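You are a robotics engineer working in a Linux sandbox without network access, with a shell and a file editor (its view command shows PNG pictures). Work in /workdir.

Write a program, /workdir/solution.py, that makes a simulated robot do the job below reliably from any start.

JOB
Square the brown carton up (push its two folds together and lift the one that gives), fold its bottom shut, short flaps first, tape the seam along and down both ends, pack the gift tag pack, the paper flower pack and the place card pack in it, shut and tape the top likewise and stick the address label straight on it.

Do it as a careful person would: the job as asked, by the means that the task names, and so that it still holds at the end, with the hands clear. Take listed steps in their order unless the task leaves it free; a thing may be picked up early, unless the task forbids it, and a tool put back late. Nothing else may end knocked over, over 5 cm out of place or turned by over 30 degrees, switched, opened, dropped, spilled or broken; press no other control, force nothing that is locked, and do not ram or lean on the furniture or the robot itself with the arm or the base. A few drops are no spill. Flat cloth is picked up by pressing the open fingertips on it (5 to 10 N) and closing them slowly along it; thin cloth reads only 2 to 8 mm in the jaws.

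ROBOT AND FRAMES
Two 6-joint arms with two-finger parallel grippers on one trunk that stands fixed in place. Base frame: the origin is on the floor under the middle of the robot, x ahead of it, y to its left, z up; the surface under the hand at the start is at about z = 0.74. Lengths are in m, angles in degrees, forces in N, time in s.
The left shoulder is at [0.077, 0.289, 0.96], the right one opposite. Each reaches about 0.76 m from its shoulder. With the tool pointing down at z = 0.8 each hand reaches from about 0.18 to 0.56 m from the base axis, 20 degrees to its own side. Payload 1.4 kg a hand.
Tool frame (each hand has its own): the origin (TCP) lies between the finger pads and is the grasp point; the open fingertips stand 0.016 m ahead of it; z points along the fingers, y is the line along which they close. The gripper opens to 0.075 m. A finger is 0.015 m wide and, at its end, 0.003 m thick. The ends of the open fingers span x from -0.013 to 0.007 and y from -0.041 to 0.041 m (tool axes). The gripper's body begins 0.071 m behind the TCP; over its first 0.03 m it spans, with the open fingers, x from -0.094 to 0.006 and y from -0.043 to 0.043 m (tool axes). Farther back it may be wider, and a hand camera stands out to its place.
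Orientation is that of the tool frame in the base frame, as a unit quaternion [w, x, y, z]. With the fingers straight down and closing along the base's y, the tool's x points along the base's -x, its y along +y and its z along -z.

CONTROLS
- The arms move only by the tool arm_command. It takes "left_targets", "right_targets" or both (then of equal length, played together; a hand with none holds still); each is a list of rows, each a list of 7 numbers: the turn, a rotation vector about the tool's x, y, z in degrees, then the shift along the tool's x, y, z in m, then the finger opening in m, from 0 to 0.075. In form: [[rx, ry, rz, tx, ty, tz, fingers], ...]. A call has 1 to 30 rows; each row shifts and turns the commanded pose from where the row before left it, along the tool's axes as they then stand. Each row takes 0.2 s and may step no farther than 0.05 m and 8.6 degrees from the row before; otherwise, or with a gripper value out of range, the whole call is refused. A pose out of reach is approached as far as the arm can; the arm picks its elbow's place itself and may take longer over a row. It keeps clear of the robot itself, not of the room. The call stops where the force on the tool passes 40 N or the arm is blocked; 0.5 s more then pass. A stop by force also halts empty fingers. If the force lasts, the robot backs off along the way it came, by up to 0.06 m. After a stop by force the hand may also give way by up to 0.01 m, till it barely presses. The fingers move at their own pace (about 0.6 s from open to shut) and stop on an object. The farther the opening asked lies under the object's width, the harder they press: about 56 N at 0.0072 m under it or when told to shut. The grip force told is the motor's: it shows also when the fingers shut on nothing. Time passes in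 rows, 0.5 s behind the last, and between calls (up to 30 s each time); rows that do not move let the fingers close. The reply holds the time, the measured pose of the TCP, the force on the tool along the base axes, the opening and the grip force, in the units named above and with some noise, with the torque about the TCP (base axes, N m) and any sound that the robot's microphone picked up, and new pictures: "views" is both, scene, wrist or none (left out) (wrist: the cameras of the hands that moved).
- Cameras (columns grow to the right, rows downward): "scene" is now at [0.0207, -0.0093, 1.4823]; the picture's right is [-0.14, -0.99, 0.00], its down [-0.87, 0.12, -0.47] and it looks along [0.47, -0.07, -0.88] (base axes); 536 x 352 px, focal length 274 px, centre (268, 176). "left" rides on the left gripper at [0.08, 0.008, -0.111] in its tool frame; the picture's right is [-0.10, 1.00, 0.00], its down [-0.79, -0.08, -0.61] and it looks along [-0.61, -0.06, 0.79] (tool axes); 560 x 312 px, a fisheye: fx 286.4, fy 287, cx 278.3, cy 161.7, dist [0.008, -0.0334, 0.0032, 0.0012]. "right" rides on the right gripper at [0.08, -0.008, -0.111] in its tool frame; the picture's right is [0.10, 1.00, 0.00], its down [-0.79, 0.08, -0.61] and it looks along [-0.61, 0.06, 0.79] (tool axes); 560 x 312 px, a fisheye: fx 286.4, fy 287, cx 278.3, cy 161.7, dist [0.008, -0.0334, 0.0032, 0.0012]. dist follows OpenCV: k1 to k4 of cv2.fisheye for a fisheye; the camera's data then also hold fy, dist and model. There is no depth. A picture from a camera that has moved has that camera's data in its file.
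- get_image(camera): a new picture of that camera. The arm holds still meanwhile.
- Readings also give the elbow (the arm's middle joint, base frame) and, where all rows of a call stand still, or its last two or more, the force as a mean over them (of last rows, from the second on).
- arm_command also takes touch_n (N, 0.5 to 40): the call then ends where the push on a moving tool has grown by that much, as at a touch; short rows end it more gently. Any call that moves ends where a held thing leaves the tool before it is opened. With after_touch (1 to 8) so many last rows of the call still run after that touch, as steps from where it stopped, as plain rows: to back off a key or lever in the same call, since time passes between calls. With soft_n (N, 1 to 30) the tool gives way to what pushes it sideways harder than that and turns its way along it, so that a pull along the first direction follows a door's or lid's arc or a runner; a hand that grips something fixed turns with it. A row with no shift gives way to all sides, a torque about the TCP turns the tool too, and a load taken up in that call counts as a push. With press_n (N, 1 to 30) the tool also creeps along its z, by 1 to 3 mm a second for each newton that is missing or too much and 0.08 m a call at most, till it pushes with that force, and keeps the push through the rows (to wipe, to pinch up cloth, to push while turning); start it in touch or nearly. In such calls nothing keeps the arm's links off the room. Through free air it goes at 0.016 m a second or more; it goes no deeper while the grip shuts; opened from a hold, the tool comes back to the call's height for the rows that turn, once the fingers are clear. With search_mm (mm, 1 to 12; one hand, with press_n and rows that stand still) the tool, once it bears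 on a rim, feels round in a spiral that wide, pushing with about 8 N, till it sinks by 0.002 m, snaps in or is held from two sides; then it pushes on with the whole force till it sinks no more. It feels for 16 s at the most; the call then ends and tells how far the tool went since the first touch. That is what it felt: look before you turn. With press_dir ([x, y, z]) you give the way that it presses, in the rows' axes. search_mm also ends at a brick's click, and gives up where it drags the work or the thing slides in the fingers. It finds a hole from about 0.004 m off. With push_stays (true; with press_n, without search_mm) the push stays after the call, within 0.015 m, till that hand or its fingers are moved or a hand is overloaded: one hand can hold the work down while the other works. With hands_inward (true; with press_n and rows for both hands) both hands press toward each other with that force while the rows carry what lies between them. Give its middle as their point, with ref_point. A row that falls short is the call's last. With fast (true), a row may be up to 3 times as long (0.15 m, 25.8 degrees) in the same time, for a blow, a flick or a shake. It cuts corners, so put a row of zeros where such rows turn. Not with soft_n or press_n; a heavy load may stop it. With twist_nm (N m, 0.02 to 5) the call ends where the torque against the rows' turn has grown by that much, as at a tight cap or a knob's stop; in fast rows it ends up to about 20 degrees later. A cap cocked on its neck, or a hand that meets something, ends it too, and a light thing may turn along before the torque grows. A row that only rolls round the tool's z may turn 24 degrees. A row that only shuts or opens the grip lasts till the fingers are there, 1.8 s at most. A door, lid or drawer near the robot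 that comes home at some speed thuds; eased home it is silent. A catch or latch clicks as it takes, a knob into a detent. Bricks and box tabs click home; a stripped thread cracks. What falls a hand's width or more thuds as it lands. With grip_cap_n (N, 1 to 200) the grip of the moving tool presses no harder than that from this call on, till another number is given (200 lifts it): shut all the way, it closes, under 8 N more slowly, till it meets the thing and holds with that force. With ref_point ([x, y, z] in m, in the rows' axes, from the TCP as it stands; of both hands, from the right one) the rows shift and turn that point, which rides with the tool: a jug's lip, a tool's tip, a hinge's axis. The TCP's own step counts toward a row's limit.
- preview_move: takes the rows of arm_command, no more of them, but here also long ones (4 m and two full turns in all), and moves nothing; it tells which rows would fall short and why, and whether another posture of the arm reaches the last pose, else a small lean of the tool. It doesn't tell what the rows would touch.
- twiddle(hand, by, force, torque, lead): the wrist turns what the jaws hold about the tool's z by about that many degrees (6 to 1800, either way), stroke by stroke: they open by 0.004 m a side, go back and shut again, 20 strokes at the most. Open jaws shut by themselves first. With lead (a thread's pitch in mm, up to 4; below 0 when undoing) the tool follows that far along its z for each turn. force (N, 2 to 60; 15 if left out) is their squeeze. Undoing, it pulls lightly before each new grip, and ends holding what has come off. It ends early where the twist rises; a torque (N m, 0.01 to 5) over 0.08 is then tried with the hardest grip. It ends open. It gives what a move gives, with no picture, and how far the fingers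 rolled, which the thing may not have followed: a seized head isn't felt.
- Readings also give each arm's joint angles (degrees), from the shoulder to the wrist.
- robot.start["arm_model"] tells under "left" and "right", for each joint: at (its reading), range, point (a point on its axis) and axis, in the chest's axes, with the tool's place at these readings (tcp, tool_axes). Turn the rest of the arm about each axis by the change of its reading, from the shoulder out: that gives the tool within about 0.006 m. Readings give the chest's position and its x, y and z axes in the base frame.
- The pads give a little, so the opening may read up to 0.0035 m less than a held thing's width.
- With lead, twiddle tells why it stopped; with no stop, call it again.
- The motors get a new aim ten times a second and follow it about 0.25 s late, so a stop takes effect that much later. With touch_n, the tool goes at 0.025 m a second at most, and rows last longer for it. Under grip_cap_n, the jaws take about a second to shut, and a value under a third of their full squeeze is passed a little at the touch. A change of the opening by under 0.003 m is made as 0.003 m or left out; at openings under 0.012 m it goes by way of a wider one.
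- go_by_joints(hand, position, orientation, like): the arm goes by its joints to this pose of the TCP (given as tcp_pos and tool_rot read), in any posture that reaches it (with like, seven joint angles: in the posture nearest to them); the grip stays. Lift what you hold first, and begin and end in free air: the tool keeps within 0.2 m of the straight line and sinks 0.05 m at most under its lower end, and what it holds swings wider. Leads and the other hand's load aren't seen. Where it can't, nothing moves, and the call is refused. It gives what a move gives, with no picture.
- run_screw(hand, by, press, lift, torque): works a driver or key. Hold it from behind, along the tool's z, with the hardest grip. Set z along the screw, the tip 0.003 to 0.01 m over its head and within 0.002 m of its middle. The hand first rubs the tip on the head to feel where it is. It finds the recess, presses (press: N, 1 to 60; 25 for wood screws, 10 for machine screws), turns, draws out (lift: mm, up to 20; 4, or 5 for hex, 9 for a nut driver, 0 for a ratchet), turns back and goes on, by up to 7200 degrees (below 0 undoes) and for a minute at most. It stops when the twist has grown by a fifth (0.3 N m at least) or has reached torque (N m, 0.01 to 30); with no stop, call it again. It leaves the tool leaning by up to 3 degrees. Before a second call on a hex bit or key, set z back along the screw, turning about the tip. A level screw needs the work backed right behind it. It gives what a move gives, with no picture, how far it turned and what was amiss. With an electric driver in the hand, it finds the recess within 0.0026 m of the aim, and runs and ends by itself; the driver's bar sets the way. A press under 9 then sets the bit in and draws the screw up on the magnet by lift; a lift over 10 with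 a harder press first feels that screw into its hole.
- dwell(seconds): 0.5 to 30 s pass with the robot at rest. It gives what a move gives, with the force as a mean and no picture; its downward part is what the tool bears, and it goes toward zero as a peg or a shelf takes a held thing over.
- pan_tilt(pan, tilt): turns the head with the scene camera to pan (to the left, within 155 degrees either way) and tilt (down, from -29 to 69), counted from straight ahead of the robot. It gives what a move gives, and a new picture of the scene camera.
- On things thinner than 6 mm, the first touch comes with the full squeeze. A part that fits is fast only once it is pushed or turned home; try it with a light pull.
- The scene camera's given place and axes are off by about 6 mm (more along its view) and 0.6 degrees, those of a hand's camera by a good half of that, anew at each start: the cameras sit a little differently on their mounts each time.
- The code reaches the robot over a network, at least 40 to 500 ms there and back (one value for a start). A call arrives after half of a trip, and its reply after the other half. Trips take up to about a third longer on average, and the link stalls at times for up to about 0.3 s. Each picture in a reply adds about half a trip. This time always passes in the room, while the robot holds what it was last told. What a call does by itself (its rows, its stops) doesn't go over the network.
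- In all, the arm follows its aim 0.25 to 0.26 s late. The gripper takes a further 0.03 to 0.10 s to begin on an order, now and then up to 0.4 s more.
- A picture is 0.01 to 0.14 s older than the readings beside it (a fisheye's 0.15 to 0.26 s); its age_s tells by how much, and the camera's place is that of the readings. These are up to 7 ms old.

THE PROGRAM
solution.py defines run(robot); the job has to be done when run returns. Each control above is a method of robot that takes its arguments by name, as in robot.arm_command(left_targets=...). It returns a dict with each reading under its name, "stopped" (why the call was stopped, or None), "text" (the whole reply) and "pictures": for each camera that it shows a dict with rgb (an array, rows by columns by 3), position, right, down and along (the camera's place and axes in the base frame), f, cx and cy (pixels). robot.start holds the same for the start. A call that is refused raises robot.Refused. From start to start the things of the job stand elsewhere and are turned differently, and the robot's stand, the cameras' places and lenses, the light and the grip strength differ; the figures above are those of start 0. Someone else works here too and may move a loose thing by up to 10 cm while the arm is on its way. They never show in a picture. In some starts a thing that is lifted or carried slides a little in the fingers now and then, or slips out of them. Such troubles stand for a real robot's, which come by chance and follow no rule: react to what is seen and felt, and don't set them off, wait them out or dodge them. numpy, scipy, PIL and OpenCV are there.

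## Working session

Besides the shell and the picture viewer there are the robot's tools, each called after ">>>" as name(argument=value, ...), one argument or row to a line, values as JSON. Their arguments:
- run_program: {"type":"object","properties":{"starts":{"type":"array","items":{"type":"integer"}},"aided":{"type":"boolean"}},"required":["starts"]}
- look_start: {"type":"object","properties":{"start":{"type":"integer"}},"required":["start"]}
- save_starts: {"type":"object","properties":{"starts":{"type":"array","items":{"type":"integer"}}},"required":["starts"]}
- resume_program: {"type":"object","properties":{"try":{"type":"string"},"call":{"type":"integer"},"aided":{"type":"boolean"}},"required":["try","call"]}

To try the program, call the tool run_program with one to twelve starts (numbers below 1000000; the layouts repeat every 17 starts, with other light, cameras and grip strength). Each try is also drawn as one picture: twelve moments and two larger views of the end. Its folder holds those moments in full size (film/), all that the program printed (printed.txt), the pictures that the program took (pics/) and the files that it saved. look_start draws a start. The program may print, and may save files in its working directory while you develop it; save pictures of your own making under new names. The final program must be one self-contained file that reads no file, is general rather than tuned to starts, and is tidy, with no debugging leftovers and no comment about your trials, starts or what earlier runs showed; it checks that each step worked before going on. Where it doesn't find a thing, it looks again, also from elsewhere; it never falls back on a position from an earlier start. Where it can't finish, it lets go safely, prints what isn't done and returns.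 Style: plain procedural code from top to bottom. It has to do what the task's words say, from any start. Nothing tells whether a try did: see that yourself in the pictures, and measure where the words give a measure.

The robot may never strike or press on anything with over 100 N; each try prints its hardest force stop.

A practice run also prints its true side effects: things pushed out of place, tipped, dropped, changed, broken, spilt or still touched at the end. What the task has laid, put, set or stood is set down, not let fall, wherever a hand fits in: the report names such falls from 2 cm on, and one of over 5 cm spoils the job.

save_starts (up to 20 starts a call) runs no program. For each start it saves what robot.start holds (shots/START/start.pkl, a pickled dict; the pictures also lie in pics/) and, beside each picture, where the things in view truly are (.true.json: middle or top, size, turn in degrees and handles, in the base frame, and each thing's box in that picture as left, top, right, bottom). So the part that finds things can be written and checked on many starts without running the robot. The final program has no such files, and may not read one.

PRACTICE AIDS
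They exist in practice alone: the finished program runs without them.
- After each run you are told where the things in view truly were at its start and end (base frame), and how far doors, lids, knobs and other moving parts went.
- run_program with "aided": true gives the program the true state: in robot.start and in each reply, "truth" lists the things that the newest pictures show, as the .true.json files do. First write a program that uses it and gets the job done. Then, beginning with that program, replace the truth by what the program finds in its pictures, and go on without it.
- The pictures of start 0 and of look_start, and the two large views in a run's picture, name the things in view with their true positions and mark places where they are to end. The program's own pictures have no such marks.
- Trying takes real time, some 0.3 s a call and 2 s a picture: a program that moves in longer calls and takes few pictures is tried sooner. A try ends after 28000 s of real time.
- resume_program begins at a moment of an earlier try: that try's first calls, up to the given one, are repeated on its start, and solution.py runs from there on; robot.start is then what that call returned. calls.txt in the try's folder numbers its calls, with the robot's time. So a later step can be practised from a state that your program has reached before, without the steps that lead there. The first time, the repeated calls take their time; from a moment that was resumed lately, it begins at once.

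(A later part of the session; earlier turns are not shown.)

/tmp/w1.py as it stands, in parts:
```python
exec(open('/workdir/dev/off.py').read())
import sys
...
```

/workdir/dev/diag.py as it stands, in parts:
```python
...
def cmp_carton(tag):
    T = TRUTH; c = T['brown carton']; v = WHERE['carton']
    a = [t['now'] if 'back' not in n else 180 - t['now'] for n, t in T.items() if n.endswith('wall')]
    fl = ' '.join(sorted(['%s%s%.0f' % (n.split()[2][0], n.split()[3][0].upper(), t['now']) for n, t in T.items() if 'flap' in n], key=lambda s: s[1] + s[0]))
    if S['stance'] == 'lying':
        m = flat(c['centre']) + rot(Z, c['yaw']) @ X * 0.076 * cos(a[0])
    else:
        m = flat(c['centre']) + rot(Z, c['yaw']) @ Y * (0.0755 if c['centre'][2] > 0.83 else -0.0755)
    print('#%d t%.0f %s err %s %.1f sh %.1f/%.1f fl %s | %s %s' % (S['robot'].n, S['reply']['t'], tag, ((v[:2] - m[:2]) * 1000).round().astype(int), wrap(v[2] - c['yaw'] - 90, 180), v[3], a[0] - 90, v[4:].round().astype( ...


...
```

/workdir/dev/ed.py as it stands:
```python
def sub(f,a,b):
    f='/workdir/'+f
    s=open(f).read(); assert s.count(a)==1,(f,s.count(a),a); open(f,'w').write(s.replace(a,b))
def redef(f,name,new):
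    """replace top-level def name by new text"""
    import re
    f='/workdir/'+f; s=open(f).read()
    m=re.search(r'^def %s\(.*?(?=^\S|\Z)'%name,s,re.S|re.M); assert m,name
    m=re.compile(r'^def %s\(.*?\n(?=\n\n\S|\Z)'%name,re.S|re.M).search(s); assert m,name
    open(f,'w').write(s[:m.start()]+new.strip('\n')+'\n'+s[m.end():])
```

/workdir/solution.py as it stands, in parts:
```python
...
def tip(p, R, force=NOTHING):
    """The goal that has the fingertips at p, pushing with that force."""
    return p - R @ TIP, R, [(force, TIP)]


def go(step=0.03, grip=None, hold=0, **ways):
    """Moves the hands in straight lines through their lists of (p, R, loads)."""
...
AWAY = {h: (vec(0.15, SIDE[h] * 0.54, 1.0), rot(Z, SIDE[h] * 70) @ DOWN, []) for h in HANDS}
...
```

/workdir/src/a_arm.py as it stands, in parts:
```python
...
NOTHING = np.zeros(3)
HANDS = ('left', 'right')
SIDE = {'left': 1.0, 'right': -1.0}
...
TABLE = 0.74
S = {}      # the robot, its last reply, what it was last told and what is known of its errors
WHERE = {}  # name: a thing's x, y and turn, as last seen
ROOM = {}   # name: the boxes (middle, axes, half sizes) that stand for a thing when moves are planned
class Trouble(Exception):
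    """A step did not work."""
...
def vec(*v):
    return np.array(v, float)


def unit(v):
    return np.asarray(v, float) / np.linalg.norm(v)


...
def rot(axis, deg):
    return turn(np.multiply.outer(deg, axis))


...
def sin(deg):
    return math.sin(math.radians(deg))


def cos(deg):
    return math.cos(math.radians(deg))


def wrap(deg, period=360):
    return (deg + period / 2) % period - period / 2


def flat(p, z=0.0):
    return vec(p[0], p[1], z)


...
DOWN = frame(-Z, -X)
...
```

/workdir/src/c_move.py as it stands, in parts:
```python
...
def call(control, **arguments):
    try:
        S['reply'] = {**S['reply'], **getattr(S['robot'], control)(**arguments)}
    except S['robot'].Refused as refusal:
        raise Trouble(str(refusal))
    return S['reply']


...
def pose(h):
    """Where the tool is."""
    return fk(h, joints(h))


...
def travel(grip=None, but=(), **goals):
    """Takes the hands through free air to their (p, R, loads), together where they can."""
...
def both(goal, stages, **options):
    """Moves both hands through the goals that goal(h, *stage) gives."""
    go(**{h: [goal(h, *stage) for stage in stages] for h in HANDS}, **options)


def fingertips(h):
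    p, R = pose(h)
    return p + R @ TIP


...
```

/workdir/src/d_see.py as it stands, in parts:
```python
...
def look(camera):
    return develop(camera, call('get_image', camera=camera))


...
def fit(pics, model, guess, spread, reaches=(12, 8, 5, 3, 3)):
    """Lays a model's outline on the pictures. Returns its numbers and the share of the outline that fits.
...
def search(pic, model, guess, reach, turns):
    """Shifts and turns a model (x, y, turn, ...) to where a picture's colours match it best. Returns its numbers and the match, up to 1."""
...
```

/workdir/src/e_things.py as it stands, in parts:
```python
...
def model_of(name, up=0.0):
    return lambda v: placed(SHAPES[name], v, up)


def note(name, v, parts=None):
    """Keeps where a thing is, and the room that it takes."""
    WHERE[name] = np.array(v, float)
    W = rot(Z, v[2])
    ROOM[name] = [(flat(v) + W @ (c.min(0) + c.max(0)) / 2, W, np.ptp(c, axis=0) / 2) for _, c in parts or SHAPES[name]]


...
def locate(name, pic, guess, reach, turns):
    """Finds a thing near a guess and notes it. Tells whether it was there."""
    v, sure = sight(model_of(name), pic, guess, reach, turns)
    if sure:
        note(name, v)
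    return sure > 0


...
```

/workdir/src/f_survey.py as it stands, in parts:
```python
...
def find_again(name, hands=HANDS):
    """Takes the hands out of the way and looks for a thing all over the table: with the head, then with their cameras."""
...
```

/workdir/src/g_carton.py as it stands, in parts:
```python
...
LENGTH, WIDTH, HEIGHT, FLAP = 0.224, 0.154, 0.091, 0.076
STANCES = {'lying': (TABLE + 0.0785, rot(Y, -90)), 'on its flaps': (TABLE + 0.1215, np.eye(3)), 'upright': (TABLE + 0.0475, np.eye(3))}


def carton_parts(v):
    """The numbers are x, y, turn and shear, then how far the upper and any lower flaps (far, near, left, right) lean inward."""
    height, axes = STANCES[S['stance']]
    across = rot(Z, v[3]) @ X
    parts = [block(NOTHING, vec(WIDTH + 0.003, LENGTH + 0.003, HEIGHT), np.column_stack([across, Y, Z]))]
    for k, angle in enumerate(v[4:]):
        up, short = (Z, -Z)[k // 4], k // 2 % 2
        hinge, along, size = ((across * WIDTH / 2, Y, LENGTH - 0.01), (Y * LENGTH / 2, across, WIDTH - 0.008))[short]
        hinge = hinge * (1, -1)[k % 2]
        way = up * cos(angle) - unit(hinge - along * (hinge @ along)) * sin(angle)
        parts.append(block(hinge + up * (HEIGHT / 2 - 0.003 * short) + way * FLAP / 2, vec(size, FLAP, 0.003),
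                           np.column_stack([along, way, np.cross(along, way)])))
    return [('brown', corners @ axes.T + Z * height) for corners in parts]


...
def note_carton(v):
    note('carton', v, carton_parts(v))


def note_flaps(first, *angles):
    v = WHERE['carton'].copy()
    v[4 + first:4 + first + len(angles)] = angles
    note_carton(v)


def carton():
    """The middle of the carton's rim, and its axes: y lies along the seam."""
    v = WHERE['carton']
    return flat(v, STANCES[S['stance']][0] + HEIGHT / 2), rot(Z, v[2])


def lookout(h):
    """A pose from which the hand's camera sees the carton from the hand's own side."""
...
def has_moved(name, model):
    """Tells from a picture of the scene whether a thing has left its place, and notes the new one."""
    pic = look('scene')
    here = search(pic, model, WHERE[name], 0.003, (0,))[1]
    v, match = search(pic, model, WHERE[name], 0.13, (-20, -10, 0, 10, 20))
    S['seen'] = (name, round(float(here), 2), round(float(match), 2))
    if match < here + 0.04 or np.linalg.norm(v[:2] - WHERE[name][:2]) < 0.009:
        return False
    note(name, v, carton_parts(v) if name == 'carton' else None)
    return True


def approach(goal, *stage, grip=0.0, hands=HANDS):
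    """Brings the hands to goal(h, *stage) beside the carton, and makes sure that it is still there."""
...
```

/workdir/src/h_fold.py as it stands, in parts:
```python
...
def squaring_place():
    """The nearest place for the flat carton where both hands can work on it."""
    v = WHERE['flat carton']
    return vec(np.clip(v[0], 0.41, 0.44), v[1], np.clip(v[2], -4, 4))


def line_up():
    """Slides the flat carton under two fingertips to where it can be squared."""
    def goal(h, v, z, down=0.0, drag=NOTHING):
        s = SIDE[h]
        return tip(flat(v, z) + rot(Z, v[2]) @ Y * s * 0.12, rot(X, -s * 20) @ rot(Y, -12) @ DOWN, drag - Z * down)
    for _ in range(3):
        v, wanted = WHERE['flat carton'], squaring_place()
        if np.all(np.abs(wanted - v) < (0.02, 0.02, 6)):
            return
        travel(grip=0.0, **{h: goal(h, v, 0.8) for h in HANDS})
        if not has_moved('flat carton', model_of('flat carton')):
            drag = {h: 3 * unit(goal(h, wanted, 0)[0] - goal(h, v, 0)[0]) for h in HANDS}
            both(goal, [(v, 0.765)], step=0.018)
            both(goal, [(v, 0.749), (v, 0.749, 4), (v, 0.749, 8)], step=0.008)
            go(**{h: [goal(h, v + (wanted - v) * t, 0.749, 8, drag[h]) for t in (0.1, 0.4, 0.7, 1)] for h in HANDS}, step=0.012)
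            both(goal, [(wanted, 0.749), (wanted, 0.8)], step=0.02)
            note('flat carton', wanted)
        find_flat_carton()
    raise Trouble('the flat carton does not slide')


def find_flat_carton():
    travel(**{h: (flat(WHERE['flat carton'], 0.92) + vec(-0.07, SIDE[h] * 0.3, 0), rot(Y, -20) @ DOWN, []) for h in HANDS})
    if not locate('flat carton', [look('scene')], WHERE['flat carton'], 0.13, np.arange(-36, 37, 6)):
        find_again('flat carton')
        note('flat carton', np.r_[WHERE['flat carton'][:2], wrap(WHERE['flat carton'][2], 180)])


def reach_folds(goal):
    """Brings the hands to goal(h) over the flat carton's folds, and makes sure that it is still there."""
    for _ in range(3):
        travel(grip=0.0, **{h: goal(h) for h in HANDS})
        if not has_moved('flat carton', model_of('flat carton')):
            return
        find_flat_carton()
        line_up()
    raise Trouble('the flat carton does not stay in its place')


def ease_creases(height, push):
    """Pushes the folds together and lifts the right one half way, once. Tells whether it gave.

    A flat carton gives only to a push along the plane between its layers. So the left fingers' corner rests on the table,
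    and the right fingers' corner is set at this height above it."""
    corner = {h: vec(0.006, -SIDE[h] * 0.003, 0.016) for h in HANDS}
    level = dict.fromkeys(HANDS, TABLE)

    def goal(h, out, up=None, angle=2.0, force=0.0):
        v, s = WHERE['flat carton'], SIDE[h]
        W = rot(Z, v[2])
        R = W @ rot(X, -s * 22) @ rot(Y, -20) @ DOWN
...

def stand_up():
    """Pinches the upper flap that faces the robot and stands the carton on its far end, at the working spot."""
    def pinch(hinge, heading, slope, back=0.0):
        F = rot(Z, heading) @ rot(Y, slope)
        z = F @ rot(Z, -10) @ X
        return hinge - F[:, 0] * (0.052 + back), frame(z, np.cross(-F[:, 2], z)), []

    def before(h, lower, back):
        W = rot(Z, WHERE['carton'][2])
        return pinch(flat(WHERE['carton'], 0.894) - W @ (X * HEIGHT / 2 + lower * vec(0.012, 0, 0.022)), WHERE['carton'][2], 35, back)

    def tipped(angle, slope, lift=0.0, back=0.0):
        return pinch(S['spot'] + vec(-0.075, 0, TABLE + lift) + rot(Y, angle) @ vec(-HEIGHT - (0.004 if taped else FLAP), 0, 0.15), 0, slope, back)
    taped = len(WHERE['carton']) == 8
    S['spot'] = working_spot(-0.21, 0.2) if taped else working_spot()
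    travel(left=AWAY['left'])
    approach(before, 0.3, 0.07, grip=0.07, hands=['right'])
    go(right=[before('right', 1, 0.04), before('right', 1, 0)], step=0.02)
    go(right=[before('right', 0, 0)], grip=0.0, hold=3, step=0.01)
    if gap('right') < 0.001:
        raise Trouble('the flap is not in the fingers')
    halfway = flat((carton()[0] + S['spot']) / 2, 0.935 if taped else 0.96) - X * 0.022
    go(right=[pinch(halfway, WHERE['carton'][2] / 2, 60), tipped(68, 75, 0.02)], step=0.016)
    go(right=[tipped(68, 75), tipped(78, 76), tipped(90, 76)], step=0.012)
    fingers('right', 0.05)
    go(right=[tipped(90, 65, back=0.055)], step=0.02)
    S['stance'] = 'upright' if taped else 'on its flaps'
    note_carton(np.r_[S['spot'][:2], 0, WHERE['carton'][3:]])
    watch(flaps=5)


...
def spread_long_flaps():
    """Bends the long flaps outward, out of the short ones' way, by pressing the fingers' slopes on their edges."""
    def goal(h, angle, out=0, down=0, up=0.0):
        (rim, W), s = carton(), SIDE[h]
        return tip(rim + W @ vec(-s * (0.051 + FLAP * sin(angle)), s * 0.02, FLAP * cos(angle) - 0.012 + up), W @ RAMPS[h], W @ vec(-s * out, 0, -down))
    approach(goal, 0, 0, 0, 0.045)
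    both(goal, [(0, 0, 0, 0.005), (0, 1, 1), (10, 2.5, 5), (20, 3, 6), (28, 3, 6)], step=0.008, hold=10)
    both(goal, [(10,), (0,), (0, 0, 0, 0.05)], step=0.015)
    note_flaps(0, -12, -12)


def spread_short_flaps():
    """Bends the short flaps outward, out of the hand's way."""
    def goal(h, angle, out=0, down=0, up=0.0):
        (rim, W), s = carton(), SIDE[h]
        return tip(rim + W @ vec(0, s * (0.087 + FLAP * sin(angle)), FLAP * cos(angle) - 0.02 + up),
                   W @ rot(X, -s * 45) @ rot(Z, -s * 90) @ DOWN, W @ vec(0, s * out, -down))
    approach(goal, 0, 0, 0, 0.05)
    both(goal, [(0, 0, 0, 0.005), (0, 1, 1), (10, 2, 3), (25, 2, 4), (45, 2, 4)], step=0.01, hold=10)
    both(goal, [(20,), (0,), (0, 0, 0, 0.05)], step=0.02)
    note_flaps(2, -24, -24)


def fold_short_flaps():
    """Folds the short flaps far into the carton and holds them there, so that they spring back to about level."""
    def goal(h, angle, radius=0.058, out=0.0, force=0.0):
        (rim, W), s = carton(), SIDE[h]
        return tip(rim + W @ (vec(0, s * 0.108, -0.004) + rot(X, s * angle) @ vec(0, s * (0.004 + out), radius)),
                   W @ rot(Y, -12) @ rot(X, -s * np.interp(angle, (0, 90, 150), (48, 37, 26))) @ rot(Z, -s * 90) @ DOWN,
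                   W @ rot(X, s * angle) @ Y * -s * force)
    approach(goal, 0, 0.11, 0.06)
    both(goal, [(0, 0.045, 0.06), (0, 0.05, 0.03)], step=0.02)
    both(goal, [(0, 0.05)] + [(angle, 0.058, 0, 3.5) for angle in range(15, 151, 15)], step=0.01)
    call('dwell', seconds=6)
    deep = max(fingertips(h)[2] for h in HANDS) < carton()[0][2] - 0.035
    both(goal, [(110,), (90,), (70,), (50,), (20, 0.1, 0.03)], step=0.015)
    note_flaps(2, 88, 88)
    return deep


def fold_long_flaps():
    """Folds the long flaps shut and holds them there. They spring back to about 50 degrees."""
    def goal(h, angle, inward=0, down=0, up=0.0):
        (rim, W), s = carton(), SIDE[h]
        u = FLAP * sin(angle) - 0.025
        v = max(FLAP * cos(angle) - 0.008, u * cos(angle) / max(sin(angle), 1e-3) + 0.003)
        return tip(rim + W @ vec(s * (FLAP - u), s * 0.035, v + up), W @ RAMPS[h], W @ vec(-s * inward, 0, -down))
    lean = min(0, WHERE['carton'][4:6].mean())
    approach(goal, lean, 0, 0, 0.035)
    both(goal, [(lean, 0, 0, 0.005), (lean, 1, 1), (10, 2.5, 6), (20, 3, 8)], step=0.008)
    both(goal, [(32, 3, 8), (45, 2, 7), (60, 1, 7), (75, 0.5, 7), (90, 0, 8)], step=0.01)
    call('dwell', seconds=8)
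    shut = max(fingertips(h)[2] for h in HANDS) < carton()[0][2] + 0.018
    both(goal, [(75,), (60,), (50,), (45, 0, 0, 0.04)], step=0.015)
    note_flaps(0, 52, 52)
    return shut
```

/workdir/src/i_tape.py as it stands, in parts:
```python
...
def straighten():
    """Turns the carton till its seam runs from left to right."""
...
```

```bash
cd /workdir; cat > /tmp/e2.py <<'EOF'
exec(open('/workdir/dev/ed.py').read())
f='src/g_carton.py'
sub(f,"""STANCES = {'lying': (TABLE + 0.0785, rot(Y, -90)), 'on its flaps': (TABLE + 0.1215, np.eye(3)), 'upright': (TABLE + 0.0475, np.eye(3))}
""","""STANCES = {'lying': (TABLE + 0.0785, rot(Y, -90)), 'on its flaps': (TABLE + 0.1215, np.eye(3)), 'upright': (TABLE + 0.0475, np.eye(3))}
LONG, SHORT = slice(4, 6), slice(6, 8)
""")
sub(f,"""    across = rot(Z, v[3]) @ X
""","""    across = rot(Z, v[3]) @ X
    height -= (S['stance'] == 'lying') * (1 - cos(v[3])) * WIDTH / 2
""")
redef(f,'note_flaps','''
def foresee(stance, v):
    """Keeps a way in which the carton may stand after the next moves; the last of them is the intended one."""
    S['guesses'].append((stance, np.array(v, float)))


def foresee_flaps(pair, angle):
    v = WHERE['carton'].copy()
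    v[pair] = angle
    foresee(S['stance'], v)
''')
redef(f,'watch','''
def carton_fits(pics, guesses, turns):
    """Lays the carton on the pictures in one guessed way after another. Gives the share that fits, the stance and the numbers."""
    for S['stance'], guess in guesses:
        spread = np.r_[0.01, 0.01, 5, 2, np.full(len(guess) - 4, 5)]
        for pic, reach in zip([None] + pics, (0, 0.13, 0.04, 0.04)):
            start = guess if pic is None else search(pic, carton_model, guess, reach, turns)[0]
            v, share = fit(pics, carton_model, start, spread, (12, 12, 8, 5, 3, 3))
            yield share, S['stance'], v


def watch(turns=(-8, 0, 8), enough=0.5):
    """Looks at the carton with the head's and the free hands' cameras and notes how it stands."""
    hands = [h for h in HANDS if not S['held'][h]]
    guesses = S['guesses'][::-1] + [(S['stance'], WHERE['carton'])]
    for _ in range(3):
        S['stance'], before = guesses[0]
        note_carton(before)
        travel(grip=0.075, **{h: lookout(h) for h in hands})
        pics, fits = [look(camera) for camera in ['scene'] + hands], []
        for found in carton_fits(pics, guesses, turns):
            fits.append(found)
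            if found[0] > enough:
                break
        share, S['stance'], v = max(fits, key=lambda found: found[0])
        S['seen'] = ('carton', len(fits), round(float(share), 2))  #dev
        if share > 0.36 and np.linalg.norm(v[:2] - before[:2]) < 0.06:
            note_carton(v)
            S['guesses'] = []
            return pics
        if share <= 0.36:
            travel(**AWAY)
            pic = look('scene')
            fits = [(*search(pic, carton_model, guess, 0.16, np.arange(-90, 90, 10)), S['stance']) for S['stance'], guess in guesses]
            v, _, S['stance'] = max(fits, key=lambda found: found[1])
        guesses.insert(0, (S['stance'], v))
    raise Trouble('the carton does not look as it should')
''')
sub(f,"""    S['seen'] = (name, round(float(here), 2), round(float(match), 2))
""","""    S['seen'] = (name, round(float(here), 2), round(float(match), 2))  #dev
""")

f='src/h_fold.py'
redef(f,'line_up','''
def find_flat_carton():
    travel(**{h: (flat(WHERE['flat carton'], 0.92) + vec(-0.07, SIDE[h] * 0.3, 0), rot(Y, -20) @ DOWN, []) for h in HANDS})
    if not locate('flat carton', look('scene'), WHERE['flat carton'], 0.13, np.arange(-36, 37, 6)):
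        find_again('flat carton')
        note('flat carton', np.r_[WHERE['flat carton'][:2], wrap(WHERE['flat carton'][2], 180)])


def line_up():
    """Slides the flat carton under two fingertips to where it can be squared."""
    def goal(h, v, up, down=0.0, drag=NOTHING):
        s = SIDE[h]
        return tip(flat(v, 0.751 - 0.002 * s + up) + rot(Z, v[2]) @ Y * s * 0.12, rot(X, -s * 20) @ rot(Y, lean) @ DOWN, drag - Z * down)
    for _ in range(4):
        v, wanted = WHERE['flat carton'], squaring_place()
        if np.all(np.abs(wanted - v) < (0.02, 0.02, 6)):
            return
        lean = 8 if wanted[0] > v[0] + 0.01 else -12
        travel(grip=0.0, **{h: goal(h, v, 0.05) for h in HANDS})
        if not has_moved('flat carton', model_of('flat carton')):
            drag = {h: 3 * unit(goal(h, wanted, 0)[0] - goal(h, v, 0)[0]) for h in HANDS}
            both(goal, [(v, 0.016)], step=0.018)
            both(goal, [(v, 0), (v, 0, 4), (v, 0, 8)], step=0.008)
            go(**{h: [goal(h, v + (wanted - v) * t, 0, 8, drag[h]) for t in (0.1, 0.4, 0.7, 1)] for h in HANDS}, step=0.012)
            both(goal, [(wanted, 0), (wanted, 0.05)], step=0.02)
            note('flat carton', wanted)
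        find_flat_carton()
    raise Trouble('the flat carton does not slide')
''')
s=open('/workdir/'+f).read()
a=s.index('def find_flat_carton():',s.index("raise Trouble('the flat carton does not slide')")); b=s.index('def stand_up():')
s=s[:a]+'''def flex(height, push):
    """Pushes the folds together and lifts the right one half way, once. Tells whether it gave.

    A flat carton gives only to a push along the plane between its layers. So the left fingers' corner rests on the table,
    and the right fingers' corner is set at this height above it."""
    corner = {h: vec(0.006, -SIDE[h] * 0.003, 0.016) for h in HANDS}
    level = dict.fromkeys(HANDS, TABLE)
    v = WHERE['flat carton']
    W = rot(Z, v[2])

    def goal(h, out, up=None, angle=2.0, force=0.0):
        s = SIDE[h]
        R = W @ rot(X, -s * 22) @ rot(Y, -20) @ DOWN
        if h == 'left':
            y, z = 0.185 + max(out, 0.006), 0.002 if up is None else up
        else:
            y, z = -0.035 - 0.15 * cos(angle) - out, 0.15 * (sin(angle) - sin(2)) + (height if up is None else up)
        at = flat(v, level[h] + z) + W @ Y * (y - s * 0.0003 * force)
        return at - R @ corner[h], R, [(W @ vec(0, -s * force, -0.12 * force * (s > 0)), corner[h])]

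    def place(h):
        return pose(h)[0] + pose(h)[1] @ corner[h]

    def span():
        return np.linalg.norm(place('left') - place('right'))
    travel(grip=0.0, **{h: goal(h, 0.014, 0.045) for h in HANDS})
    if has_moved('flat carton', model_of('flat carton')):
        return False
    both(goal, [(0.014, 0.014)], step=0.016)
    both(goal, [(0.014, -0.005)], step=0.0065)
    S['level'] = {h: place(h)[2] + 0.28 * (place(h)[2] - TABLE + 0.005) - 0.0022 for h in HANDS}
    level.update(S['level'])
    both(goal, [(0.014, 0.012), (0.007, 0.012), (0.007,)], step=0.007)
    level['right'] += S['level']['right'] + height - place('right')[2]
    both(goal, [(-0.008,), (-0.008, None, 2, 5)], step=0.005)
    gave = False
    if span() > 0.353:
        both(goal, [(-0.006, None, *w) for w in ((2, push), (8, push), (14, push - 2), (22, 12), (32, 8), (46, 5))], step=0.01)
        gave = 0.33 < span() < 0.355
        if gave:
            call('dwell', seconds=3)
        both(goal, [(-0.006, None, angle, 4) for angle in (32, 18, 6)], step=0.016)
    pushed = (place('left') - flat(v)) @ W @ Y - 0.185
    both(goal, [(0.016, 0.013), (0.016, 0.05)], step=0.016)
    note('flat carton', v + flat(W @ Y * pushed))
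    return gave


def ease_creases():
    for height, push in ((0.0105, 19), (0.009, 22), (0.0105, 22), (0.012, 22), (0.0105, 24), (0.0075, 24)):
        find_flat_carton()
        line_up()
        if flex(height, push):
            S['stance'] = 'lying'
            note_carton(np.r_[WHERE['flat carton'], -82, np.zeros(8)])
            del ROOM['flat carton']
            return
    raise Trouble('neither fold of the carton gives')


def square():
    """Pushes the folds together, lifts the right one and folds it well over, since it springs back."""
    def at(y, z):
        v = WHERE['carton']
        return flat(v, z) + rot(Z, v[2]) @ Y * (0.106 - 0.075 * sin(v[3]) + y)

    def hand(y, z, lean, fy=0, fz=0):
        W = rot(Z, WHERE['carton'][2])
        return tip(at(y, z), W @ rot(X, lean) @ rot(Y, -20) @ DOWN, W @ vec(0, fy, fz))

    def lifter(angle, lean, fy, fz, shift=0.0, deep=0.012):
        return hand(shift - 0.213 - 0.152 * cos(angle) + deep * sin(lean) - 0.004 * cos(lean),
                    0.744 + 0.152 * sin(angle) - deep * cos(lean) - 0.004 * sin(lean), lean, fy, fz)
    if WHERE['carton'][3] > -7:
        return
    approach(lambda h: hand(0.018, 0.79, -20) if h == 'left' else hand(-0.385, 0.79, 3))
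    shift = np.clip(WHERE['flat carton'][1] + 0.125 - at(0, 0)[1], -0.055, 0)
    for shear in (-82, -65, -45, -25, 0):
        foresee('lying', np.r_[at(shift * (shear > -30) - 0.111 + 0.075 * sin(shear), 0)[:2], WHERE['carton'][2], shear, np.zeros(8)])
    left, right = (S['level'][h] + 0.003 for h in HANDS)
    go(left=[hand(0.018, left + 0.01, -20)], right=[hand(-0.385, right + 0.01, 3)], step=0.02)
    go(left=[hand(0.016, left + 0.001, -20), hand(0.005, left, -20, -3, -3), hand(0.005, left, -20, -12, -6)],
       right=[hand(-0.383, right + 0.001, 3), hand(-0.374, right + 0.001, 3, 3), hand(-0.367, right + 0.001, 3, 14, -1)], step=0.007)
    go(left=[hand(0.005, left + up, -20, fy, fz) for up, fy, fz in ((0, -12, -6), (0, -10, -6), (0.001, -6, -4), (0.002, -3, -2),
                                                                    (0.004, -2, 0), (0.009, -2, 0), (0.017, -2, 0))],
       right=[lifter(9, 3, 14, -1, deep=0.008)] + [lifter(*w, -1) for w in ((16, 3, 12), (30, 0, 8), (45, -5, 4), (60, -15, 3),
                                                                             (72, -22, 3), (84, -30, 3))], step=0.012)
    go(left=[hand(0.005 + shift, 0.76, -25, -3), hand(0.007 + shift, 0.756, -35, -1)],
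       right=[lifter(84, -30, 2, -1, shift), lifter(98, -40, 3, -8, shift)], step=0.012)
    go(left=[hand(0.02 + shift, 0.82, -25), hand(0.06 + shift, 0.89, -25), hand(0.215 + shift, 0.94, -25)])
    go(right=[lifter(angle, -35, 1, -4, shift) for angle in (115, 128, 138)], step=0.012)
    call('dwell', seconds=11)
    go(right=[lifter(angle, -30, 0, -1, shift) for angle in (120, 105, 90)] + [hand(-0.25 + shift, 0.91, -25), hand(-0.3 + shift, 0.94, -10)], step=0.015)
    watch()
    if WHERE['carton'][3] < -7:
        raise Trouble('the carton does not stay square')


'''+s[b:]
open('/workdir/'+f,'w').write(s)
sub(f,"""    taped = len(WHERE['carton']) == 8
""","""    if S['stance'] != 'lying':
        return
    taped = len(WHERE['carton']) == 8
""")
sub(f,"""    halfway = flat(""","""    foresee('lying', np.r_[S['spot'][:2] - (0.06, 0), 0, WHERE['carton'][3:]])
    foresee('upright' if taped else 'on its flaps', np.r_[S['spot'][:2], 0, WHERE['carton'][3:]])
    halfway = flat(""")
sub(f,"""    S['stance'] = 'upright' if taped else 'on its flaps'
    note_carton(np.r_[S['spot'][:2], 0, WHERE['carton'][3:]])
    watch(flaps=5)
""","""    watch()
    if S['stance'] == 'lying':
        raise Trouble('the carton does not stand')
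""")
sub(f,"""    approach(goal, 0, 0, 0, 0.045)
""","""    if WHERE['carton'][LONG].max() < -6:
        return
    approach(goal, 0, 0, 0, 0.045)
    foresee_flaps(LONG, -12)
""")
sub(f,"""    note_flaps(0, -12, -12)
""","""    watch()
    if WHERE['carton'][LONG].max() > 1:
        raise Trouble('a long flap leans inward')
""")
sub(f,"""    approach(goal, 0, 0, 0, 0.05)
""","""    if WHERE['carton'][SHORT].max() < -12:
        return
    approach(goal, 0, 0, 0, 0.05)
    foresee_flaps(SHORT, -24)
""")
sub(f,"""    note_flaps(2, -24, -24)
""","""    watch()
    if WHERE['carton'][SHORT].max() > -5:
        raise Trouble('a short flap stays in the way')
""")
sub(f,"""    approach(goal, 0, 0.11, 0.06)
""","""    approach(goal, 0, 0.11, 0.06)
    foresee_flaps(SHORT, 88)
""")
sub(f,"""    deep = max(fingertips(h)[2] for h in HANDS) < carton()[0][2] - 0.035
""","""    depth = carton()[0][2] - max(fingertips(h)[2] for h in HANDS)
    print('depth %.3f' % depth, end=' ')  #dev
""")
sub(f,"""    note_flaps(2, 88, 88)
    return deep
""","""    watch()
    if depth < 0.02 or WHERE['carton'][SHORT].min() < 55:
        raise Trouble('a short flap does not fold')
""")
sub(f,"""    lean = min(0, WHERE['carton'][4:6].mean())
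    approach(goal, lean, 0, 0, 0.035)
""","""    lean = min(0, WHERE['carton'][LONG].mean())
    approach(goal, lean, 0, 0, 0.035)
    foresee_flaps(LONG, 52)
""")
sub(f,"""    shut = max(fingertips(h)[2] for h in HANDS) < carton()[0][2] + 0.018
""","""    height = max(fingertips(h)[2] for h in HANDS) - carton()[0][2]
    print('height %.3f' % height, end=' ')  #dev
""")
sub(f,"""    note_flaps(0, 52, 52)
    return shut
""","""    watch()
    if height > 0.018 or WHERE['carton'][LONG].min() < 30:
        raise Trouble('a long flap does not fold')


def open_up():
    straighten()
    spread_long_flaps()
    spread_short_flaps()


def fold_shut():
    straighten()
    if WHERE['carton'][LONG].max() < 35:
        spread_long_flaps()
        fold_short_flaps()
    fold_long_flaps()
    S['strips'] = [0, 0]
""")
EOF
python3 /tmp/e2.py; python3 /tmp/w1.py 076_start9 076_start10 2>&1 | cut -c1-170
```

```text
start9 81 square:1051 lying (1, 0.57) [ 4. -3.] -0.3 sh 2.2 2.3 [1 1 0 0 1 0 0 2] bB0 fB0 lB-0 rB0 bT0 fT0 lT-0 rT0
start9 94 stand_up:1082 on its flaps (1, 0.57) [ 5. -4.] 0.1 sh 1.4 -0.8 [ 2  1  5  4  1  1 -2  3] bB1 fB0 lB-0 rB0 bT1 fT1 lT-0 rT0
start9 102 run:1556 on its flaps (3, 0.47) [ 5. -4.] -0.3 sh 0.5 -0.8 [-12 -12   6   4   1   2  -2   3] bB-14 fB-9 lB-0 rB0 bT0 fT1 lT-0 rT0
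start9 112 close_end:1535 on its flaps (4, 0.41) [ 5. -7.] 0.3 sh 0.3 -0.8 [-13 -12  88  88   1   1  -3   3] bB-14 fB-9 lB91 rB90 bT0 fT1 lT-0 rT0
start9 122 close_end:1537 on its flaps (1, 0.57) [ 3. -6.] 0.5 sh -1.9 -2.4 [52 55 88 87  1  2 -3  4] bB53 fB53 lB91 rB90 bT2 fT-0 lT-0 rT0
start9 152 half_is_taped:1284 on its flaps  [ 3. -7.] 0.0 sh -2.4 -2.4 [90 90 88 87  2  1 -3  4] bB90 fB90 lB91 rB90 bT2 fT-0 lT-0 rT0
start9 161 push_round:1325 on its flaps (2, 0.52) [-1. -1.] -1.4 sh -1.7 -2.4 [91 90 87 88  1  2  3 -3] bB90 fB90 lB91 rB90 bT1 fT-0 lT-0 rT0
start9 170 push_round:1325 on its flaps (2, 0.52) [-2.  3.] -1.0 sh -2.0 -2.4 [90 90 87 88  1  3  3 -2] bB90 fB90 lB91 rB90 bT1 fT-0 lT-0 rT0
start9 179 push_round:1325 on its flaps (1, 0.59) [-1.  6.] -0.9 sh -3.4 -2.4 [90 90 87 88  1  3  2 -3] bB90 fB90 lB91 rB90 bT1 fT-0 lT-0 rT0
start9 209 half_is_taped:1284 on its flaps  [0. 2.] -0.0 sh -4.8 -2.4 [89 89 87 88  1  2  2 -3] bB90 fB90 lB91 rB90 bT1 fT-0 lT-0 rT0
start9 220 tip_over:1374 lying (4, 0.35) [-40.  15.] -4.0 sh 4.8 -2.4 [0 0 0 0] bB90 fB90 lB90 rB90 bT2 fT1 lT-0 rT-0
start9 226 tip_over:1374 lying (2, 0.55) [2. 1.] -1.0 sh 3.9 -2.4 [ 1  0  1 -1] bB90 fB90 lB90 rB90 bT2 fT1 lT-0 rT-0
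start9 239 stand_up:1082 upright (1, 0.67) [6. 2.] -0.5 sh 2.9 -2.4 [5 1 6 2] bB90 fB90 lB90 rB90 bT2 fT1 lT-0 rT-0
start9 247 run:1561 upright (2, 0.56) [5. 1.] -1.0 sh 2.4 -2.4 [-14 -12   7   2] bB90 fB90 lB90 rB90 bT-15 fT-7 lT-0 rT-0
start9 255 run:1563 upright (2, 0.46) [6. 2.] -0.9 sh 2.1 -2.4 [-14 -12 -23 -27] bB90 fB90 lB90 rB90 bT-15 fT-7 lT-25 rT-22
start9 314 run:1569 upright (4, 0.45) [6. 4.] -1.0 sh 2.3 -2.4 [-15 -12 -22 -27] bB90 fB90 lB90 rB90 bT-15 fT-7 lT-25 rT-22
start9 324 close_end:1535 upright (2, 0.49) [6. 3.] -0.9 sh 2.8 -2.4 [-16 -12  88  88] bB90 fB90 lB90 rB90 bT-15 fT-7 lT90 rT90
start9 334 close_end:1537 upright (1, 0.59) [5. 4.] -0.8 sh 3.3 -2.4 [53 55 87 88] bB90 fB90 lB90 rB90 bT53 fT53 lT90 rT90
start9 364 half_is_taped:1284 upright  [4. 1.] -0.8 sh 5.4 -2.4 [91 89 88 88] bB90 fB90 lB90 rB90 bT90 fT90 lT90 rT90
start9 373 push_round:1325 upright (1, 0.59) [ 5. -3.] -1.0 sh 4.8 -2.4 [89 91 88 88] bB90 fB90 lB90 rB90 bT90 fT90 lT90 rT90
start9 382 push_round:1325 upright (1, 0.61) [ 1. -4.] -1.4 sh 4.3 -2.4 [89 91 88 88] bB90 fB90 lB90 rB90 bT90 fT90 lT90 rT90
start9 412 half_is_taped:1284 upright  [ 1. -4.] -1.6 sh 4.5 -2.4 [89 91 89 88] bB90 fB90 lB90 rB90 bT90 fT90 lT90 rT90
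start9 440 run:1573 upright (2, 0.51) [ 1. -4.] -2.3 sh 4.1 -2.4 [89 91 90 88] bB90 fB90 lB90 rB90 bT90 fT90 lT90 rT90
start10 81 square:1051 lying (4, 0.48) [-3. -1.] -2.0 sh 1.4 2.3 [ 0  0  0  1  1  0 -2  1] bB0 fB0 lB-0 rB0 bT0 fT1 lT-0 rT-0
start10 94 stand_up:1082 on its flaps (1, 0.58) [ 2. -0.] -0.7 sh 0.2 0.0 [ 6  1 -1  3  1  0 -2  0] bB1 fB0 lB-0 rB0 bT1 fT1 lT-0 rT-0
start10 102 run:1556 on its flaps (2, 0.52) [ 1. -0.] -0.8 sh 0.2 0.0 [-14  -9  -2   3   1  -1  -2   0] bB-9 fB-10 lB-0 rB0 bT1 fT1 lT-0 rT-0
start10 112 close_end:1535 on its flaps (2, 0.48) [-0.  1.] -0.8 sh -0.3 -0.1 [-13 -10  88  88   1   0  -2   0] bB-9 fB-10 lB91 rB89 bT1 fT1 lT-0 rT-0
start10 122 close_end:1537 on its flaps (1, 0.56) [-1. -4.] -1.9 sh -1.3 -2.2 [53 52 88 87  1 -1 -2 -1] bB53 fB51 lB91 rB89 bT2 fT-0 lT-0 rT-0
start10 152 half_is_taped:1284 on its flaps  [-2. -1.] -1.3 sh -1.8 -2.2 [90 89 88 86  1  0 -2 -1] bB90 fB90 lB91 rB90 bT2 fT1 lT-0 rT-0
start10 161 push_round:1325 on its flaps (4, 0.38) [-6.  1.] -0.4 sh -3.1 -2.2 [89 90 86 88  0  0 -1 -2] bB90 fB90 lB91 rB90 bT1 fT1 lT-0 rT-0
start10 170 push_round:1325 on its flaps (2, 0.55) [-4.  8.] -0.4 sh -4.0 -2.3 [90 90 86 88  0  1  0 -1] bB90 fB90 lB90 rB90 bT1 fT1 lT-0 rT-0
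start10 200 half_is_taped:1284 on its flaps  [-7.  4.] -0.2 sh -2.8 -2.3 [90 89 86 87  0  3  0 -1] bB90 fB90 lB90 rB90 bT1 fT1 lT-0 rT-0
start10 211 tip_over:1374 lying (4, 0.38) [-2.  1.] -1.5 sh 1.8 -2.3 [ 2 -1  0  0] bB90 fB90 lB90 rB90 bT1 fT1 lT-0 rT-0
start10 224 stand_up:1082 upright (1, 0.59) [-0.  6.] 0.3 sh 0.6 -2.3 [ 4 -1 -1 -3] bB90 fB90 lB90 rB90 bT1 fT1 lT-0 rT-0
start10 232 run:1561 upright (2, 0.52) [-1.  6.] -0.1 sh 0.1 -2.3 [-13 -11  -2  -4] bB90 fB90 lB90 rB90 bT-10 fT-9 lT-0 rT-0
start10 240 run:1563 upright (2, 0.52) [1. 6.] 0.2 sh 0.0 -2.3 [-13 -11 -26 -26] bB90 fB90 lB90 rB90 bT-10 fT-9 lT-22 rT-23
start10 303 run:1569 upright (1, 0.56) [-0.  7.] 0.3 sh 0.1 -2.3 [-13 -10 -26 -26] bB90 fB90 lB90 rB90 bT-10 fT-9 lT-22 rT-23
start10 313 close_end:1535 upright (2, 0.49) [0. 7.] -0.1 sh -0.8 -2.3 [-13 -10  88  88] bB90 fB90 lB90 rB90 bT-10 fT-9 lT88 rT90
start10 323 close_end:1537 upright (2, 0.49) [-1.  9.] 0.0 sh -0.9 -2.2 [53 52 88 87] bB90 fB90 lB90 rB90 bT53 fT52 lT89 rT90
start10 353 half_is_taped:1284 upright  [-1.  7.] 0.6 sh 0.3 -2.3 [91 90 88 86] bB90 fB90 lB90 rB90 bT90 fT90 lT90 rT90
start10 362 push_round:1325 upright (2, 0.48) [2. 4.] -0.3 sh 2.2 -2.3 [90 91 86 88] bB90 fB90 lB90 rB90 bT90 fT90 lT90 rT90
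start10 371 push_round:1325 upright (1, 0.67) [-2. -2.] -0.7 sh 2.3 -2.2 [91 91 86 88] bB90 fB90 lB90 rB90 bT90 fT90 lT90 rT90
start10 401 half_is_taped:1284 upright  [-5. -2.] 0.5 sh 2.4 -2.2 [90 89 86 88] bB90 fB90 lB90 rB90 bT90 fT90 lT90 rT90
start10 427 run:1573 upright (4, 0.42) [-3. -3.] -0.2 sh 2.1 -2.2 [90 90 87 88] bB90 fB90 lB90 rB90 bT90 fT90 lT90 rT90
```

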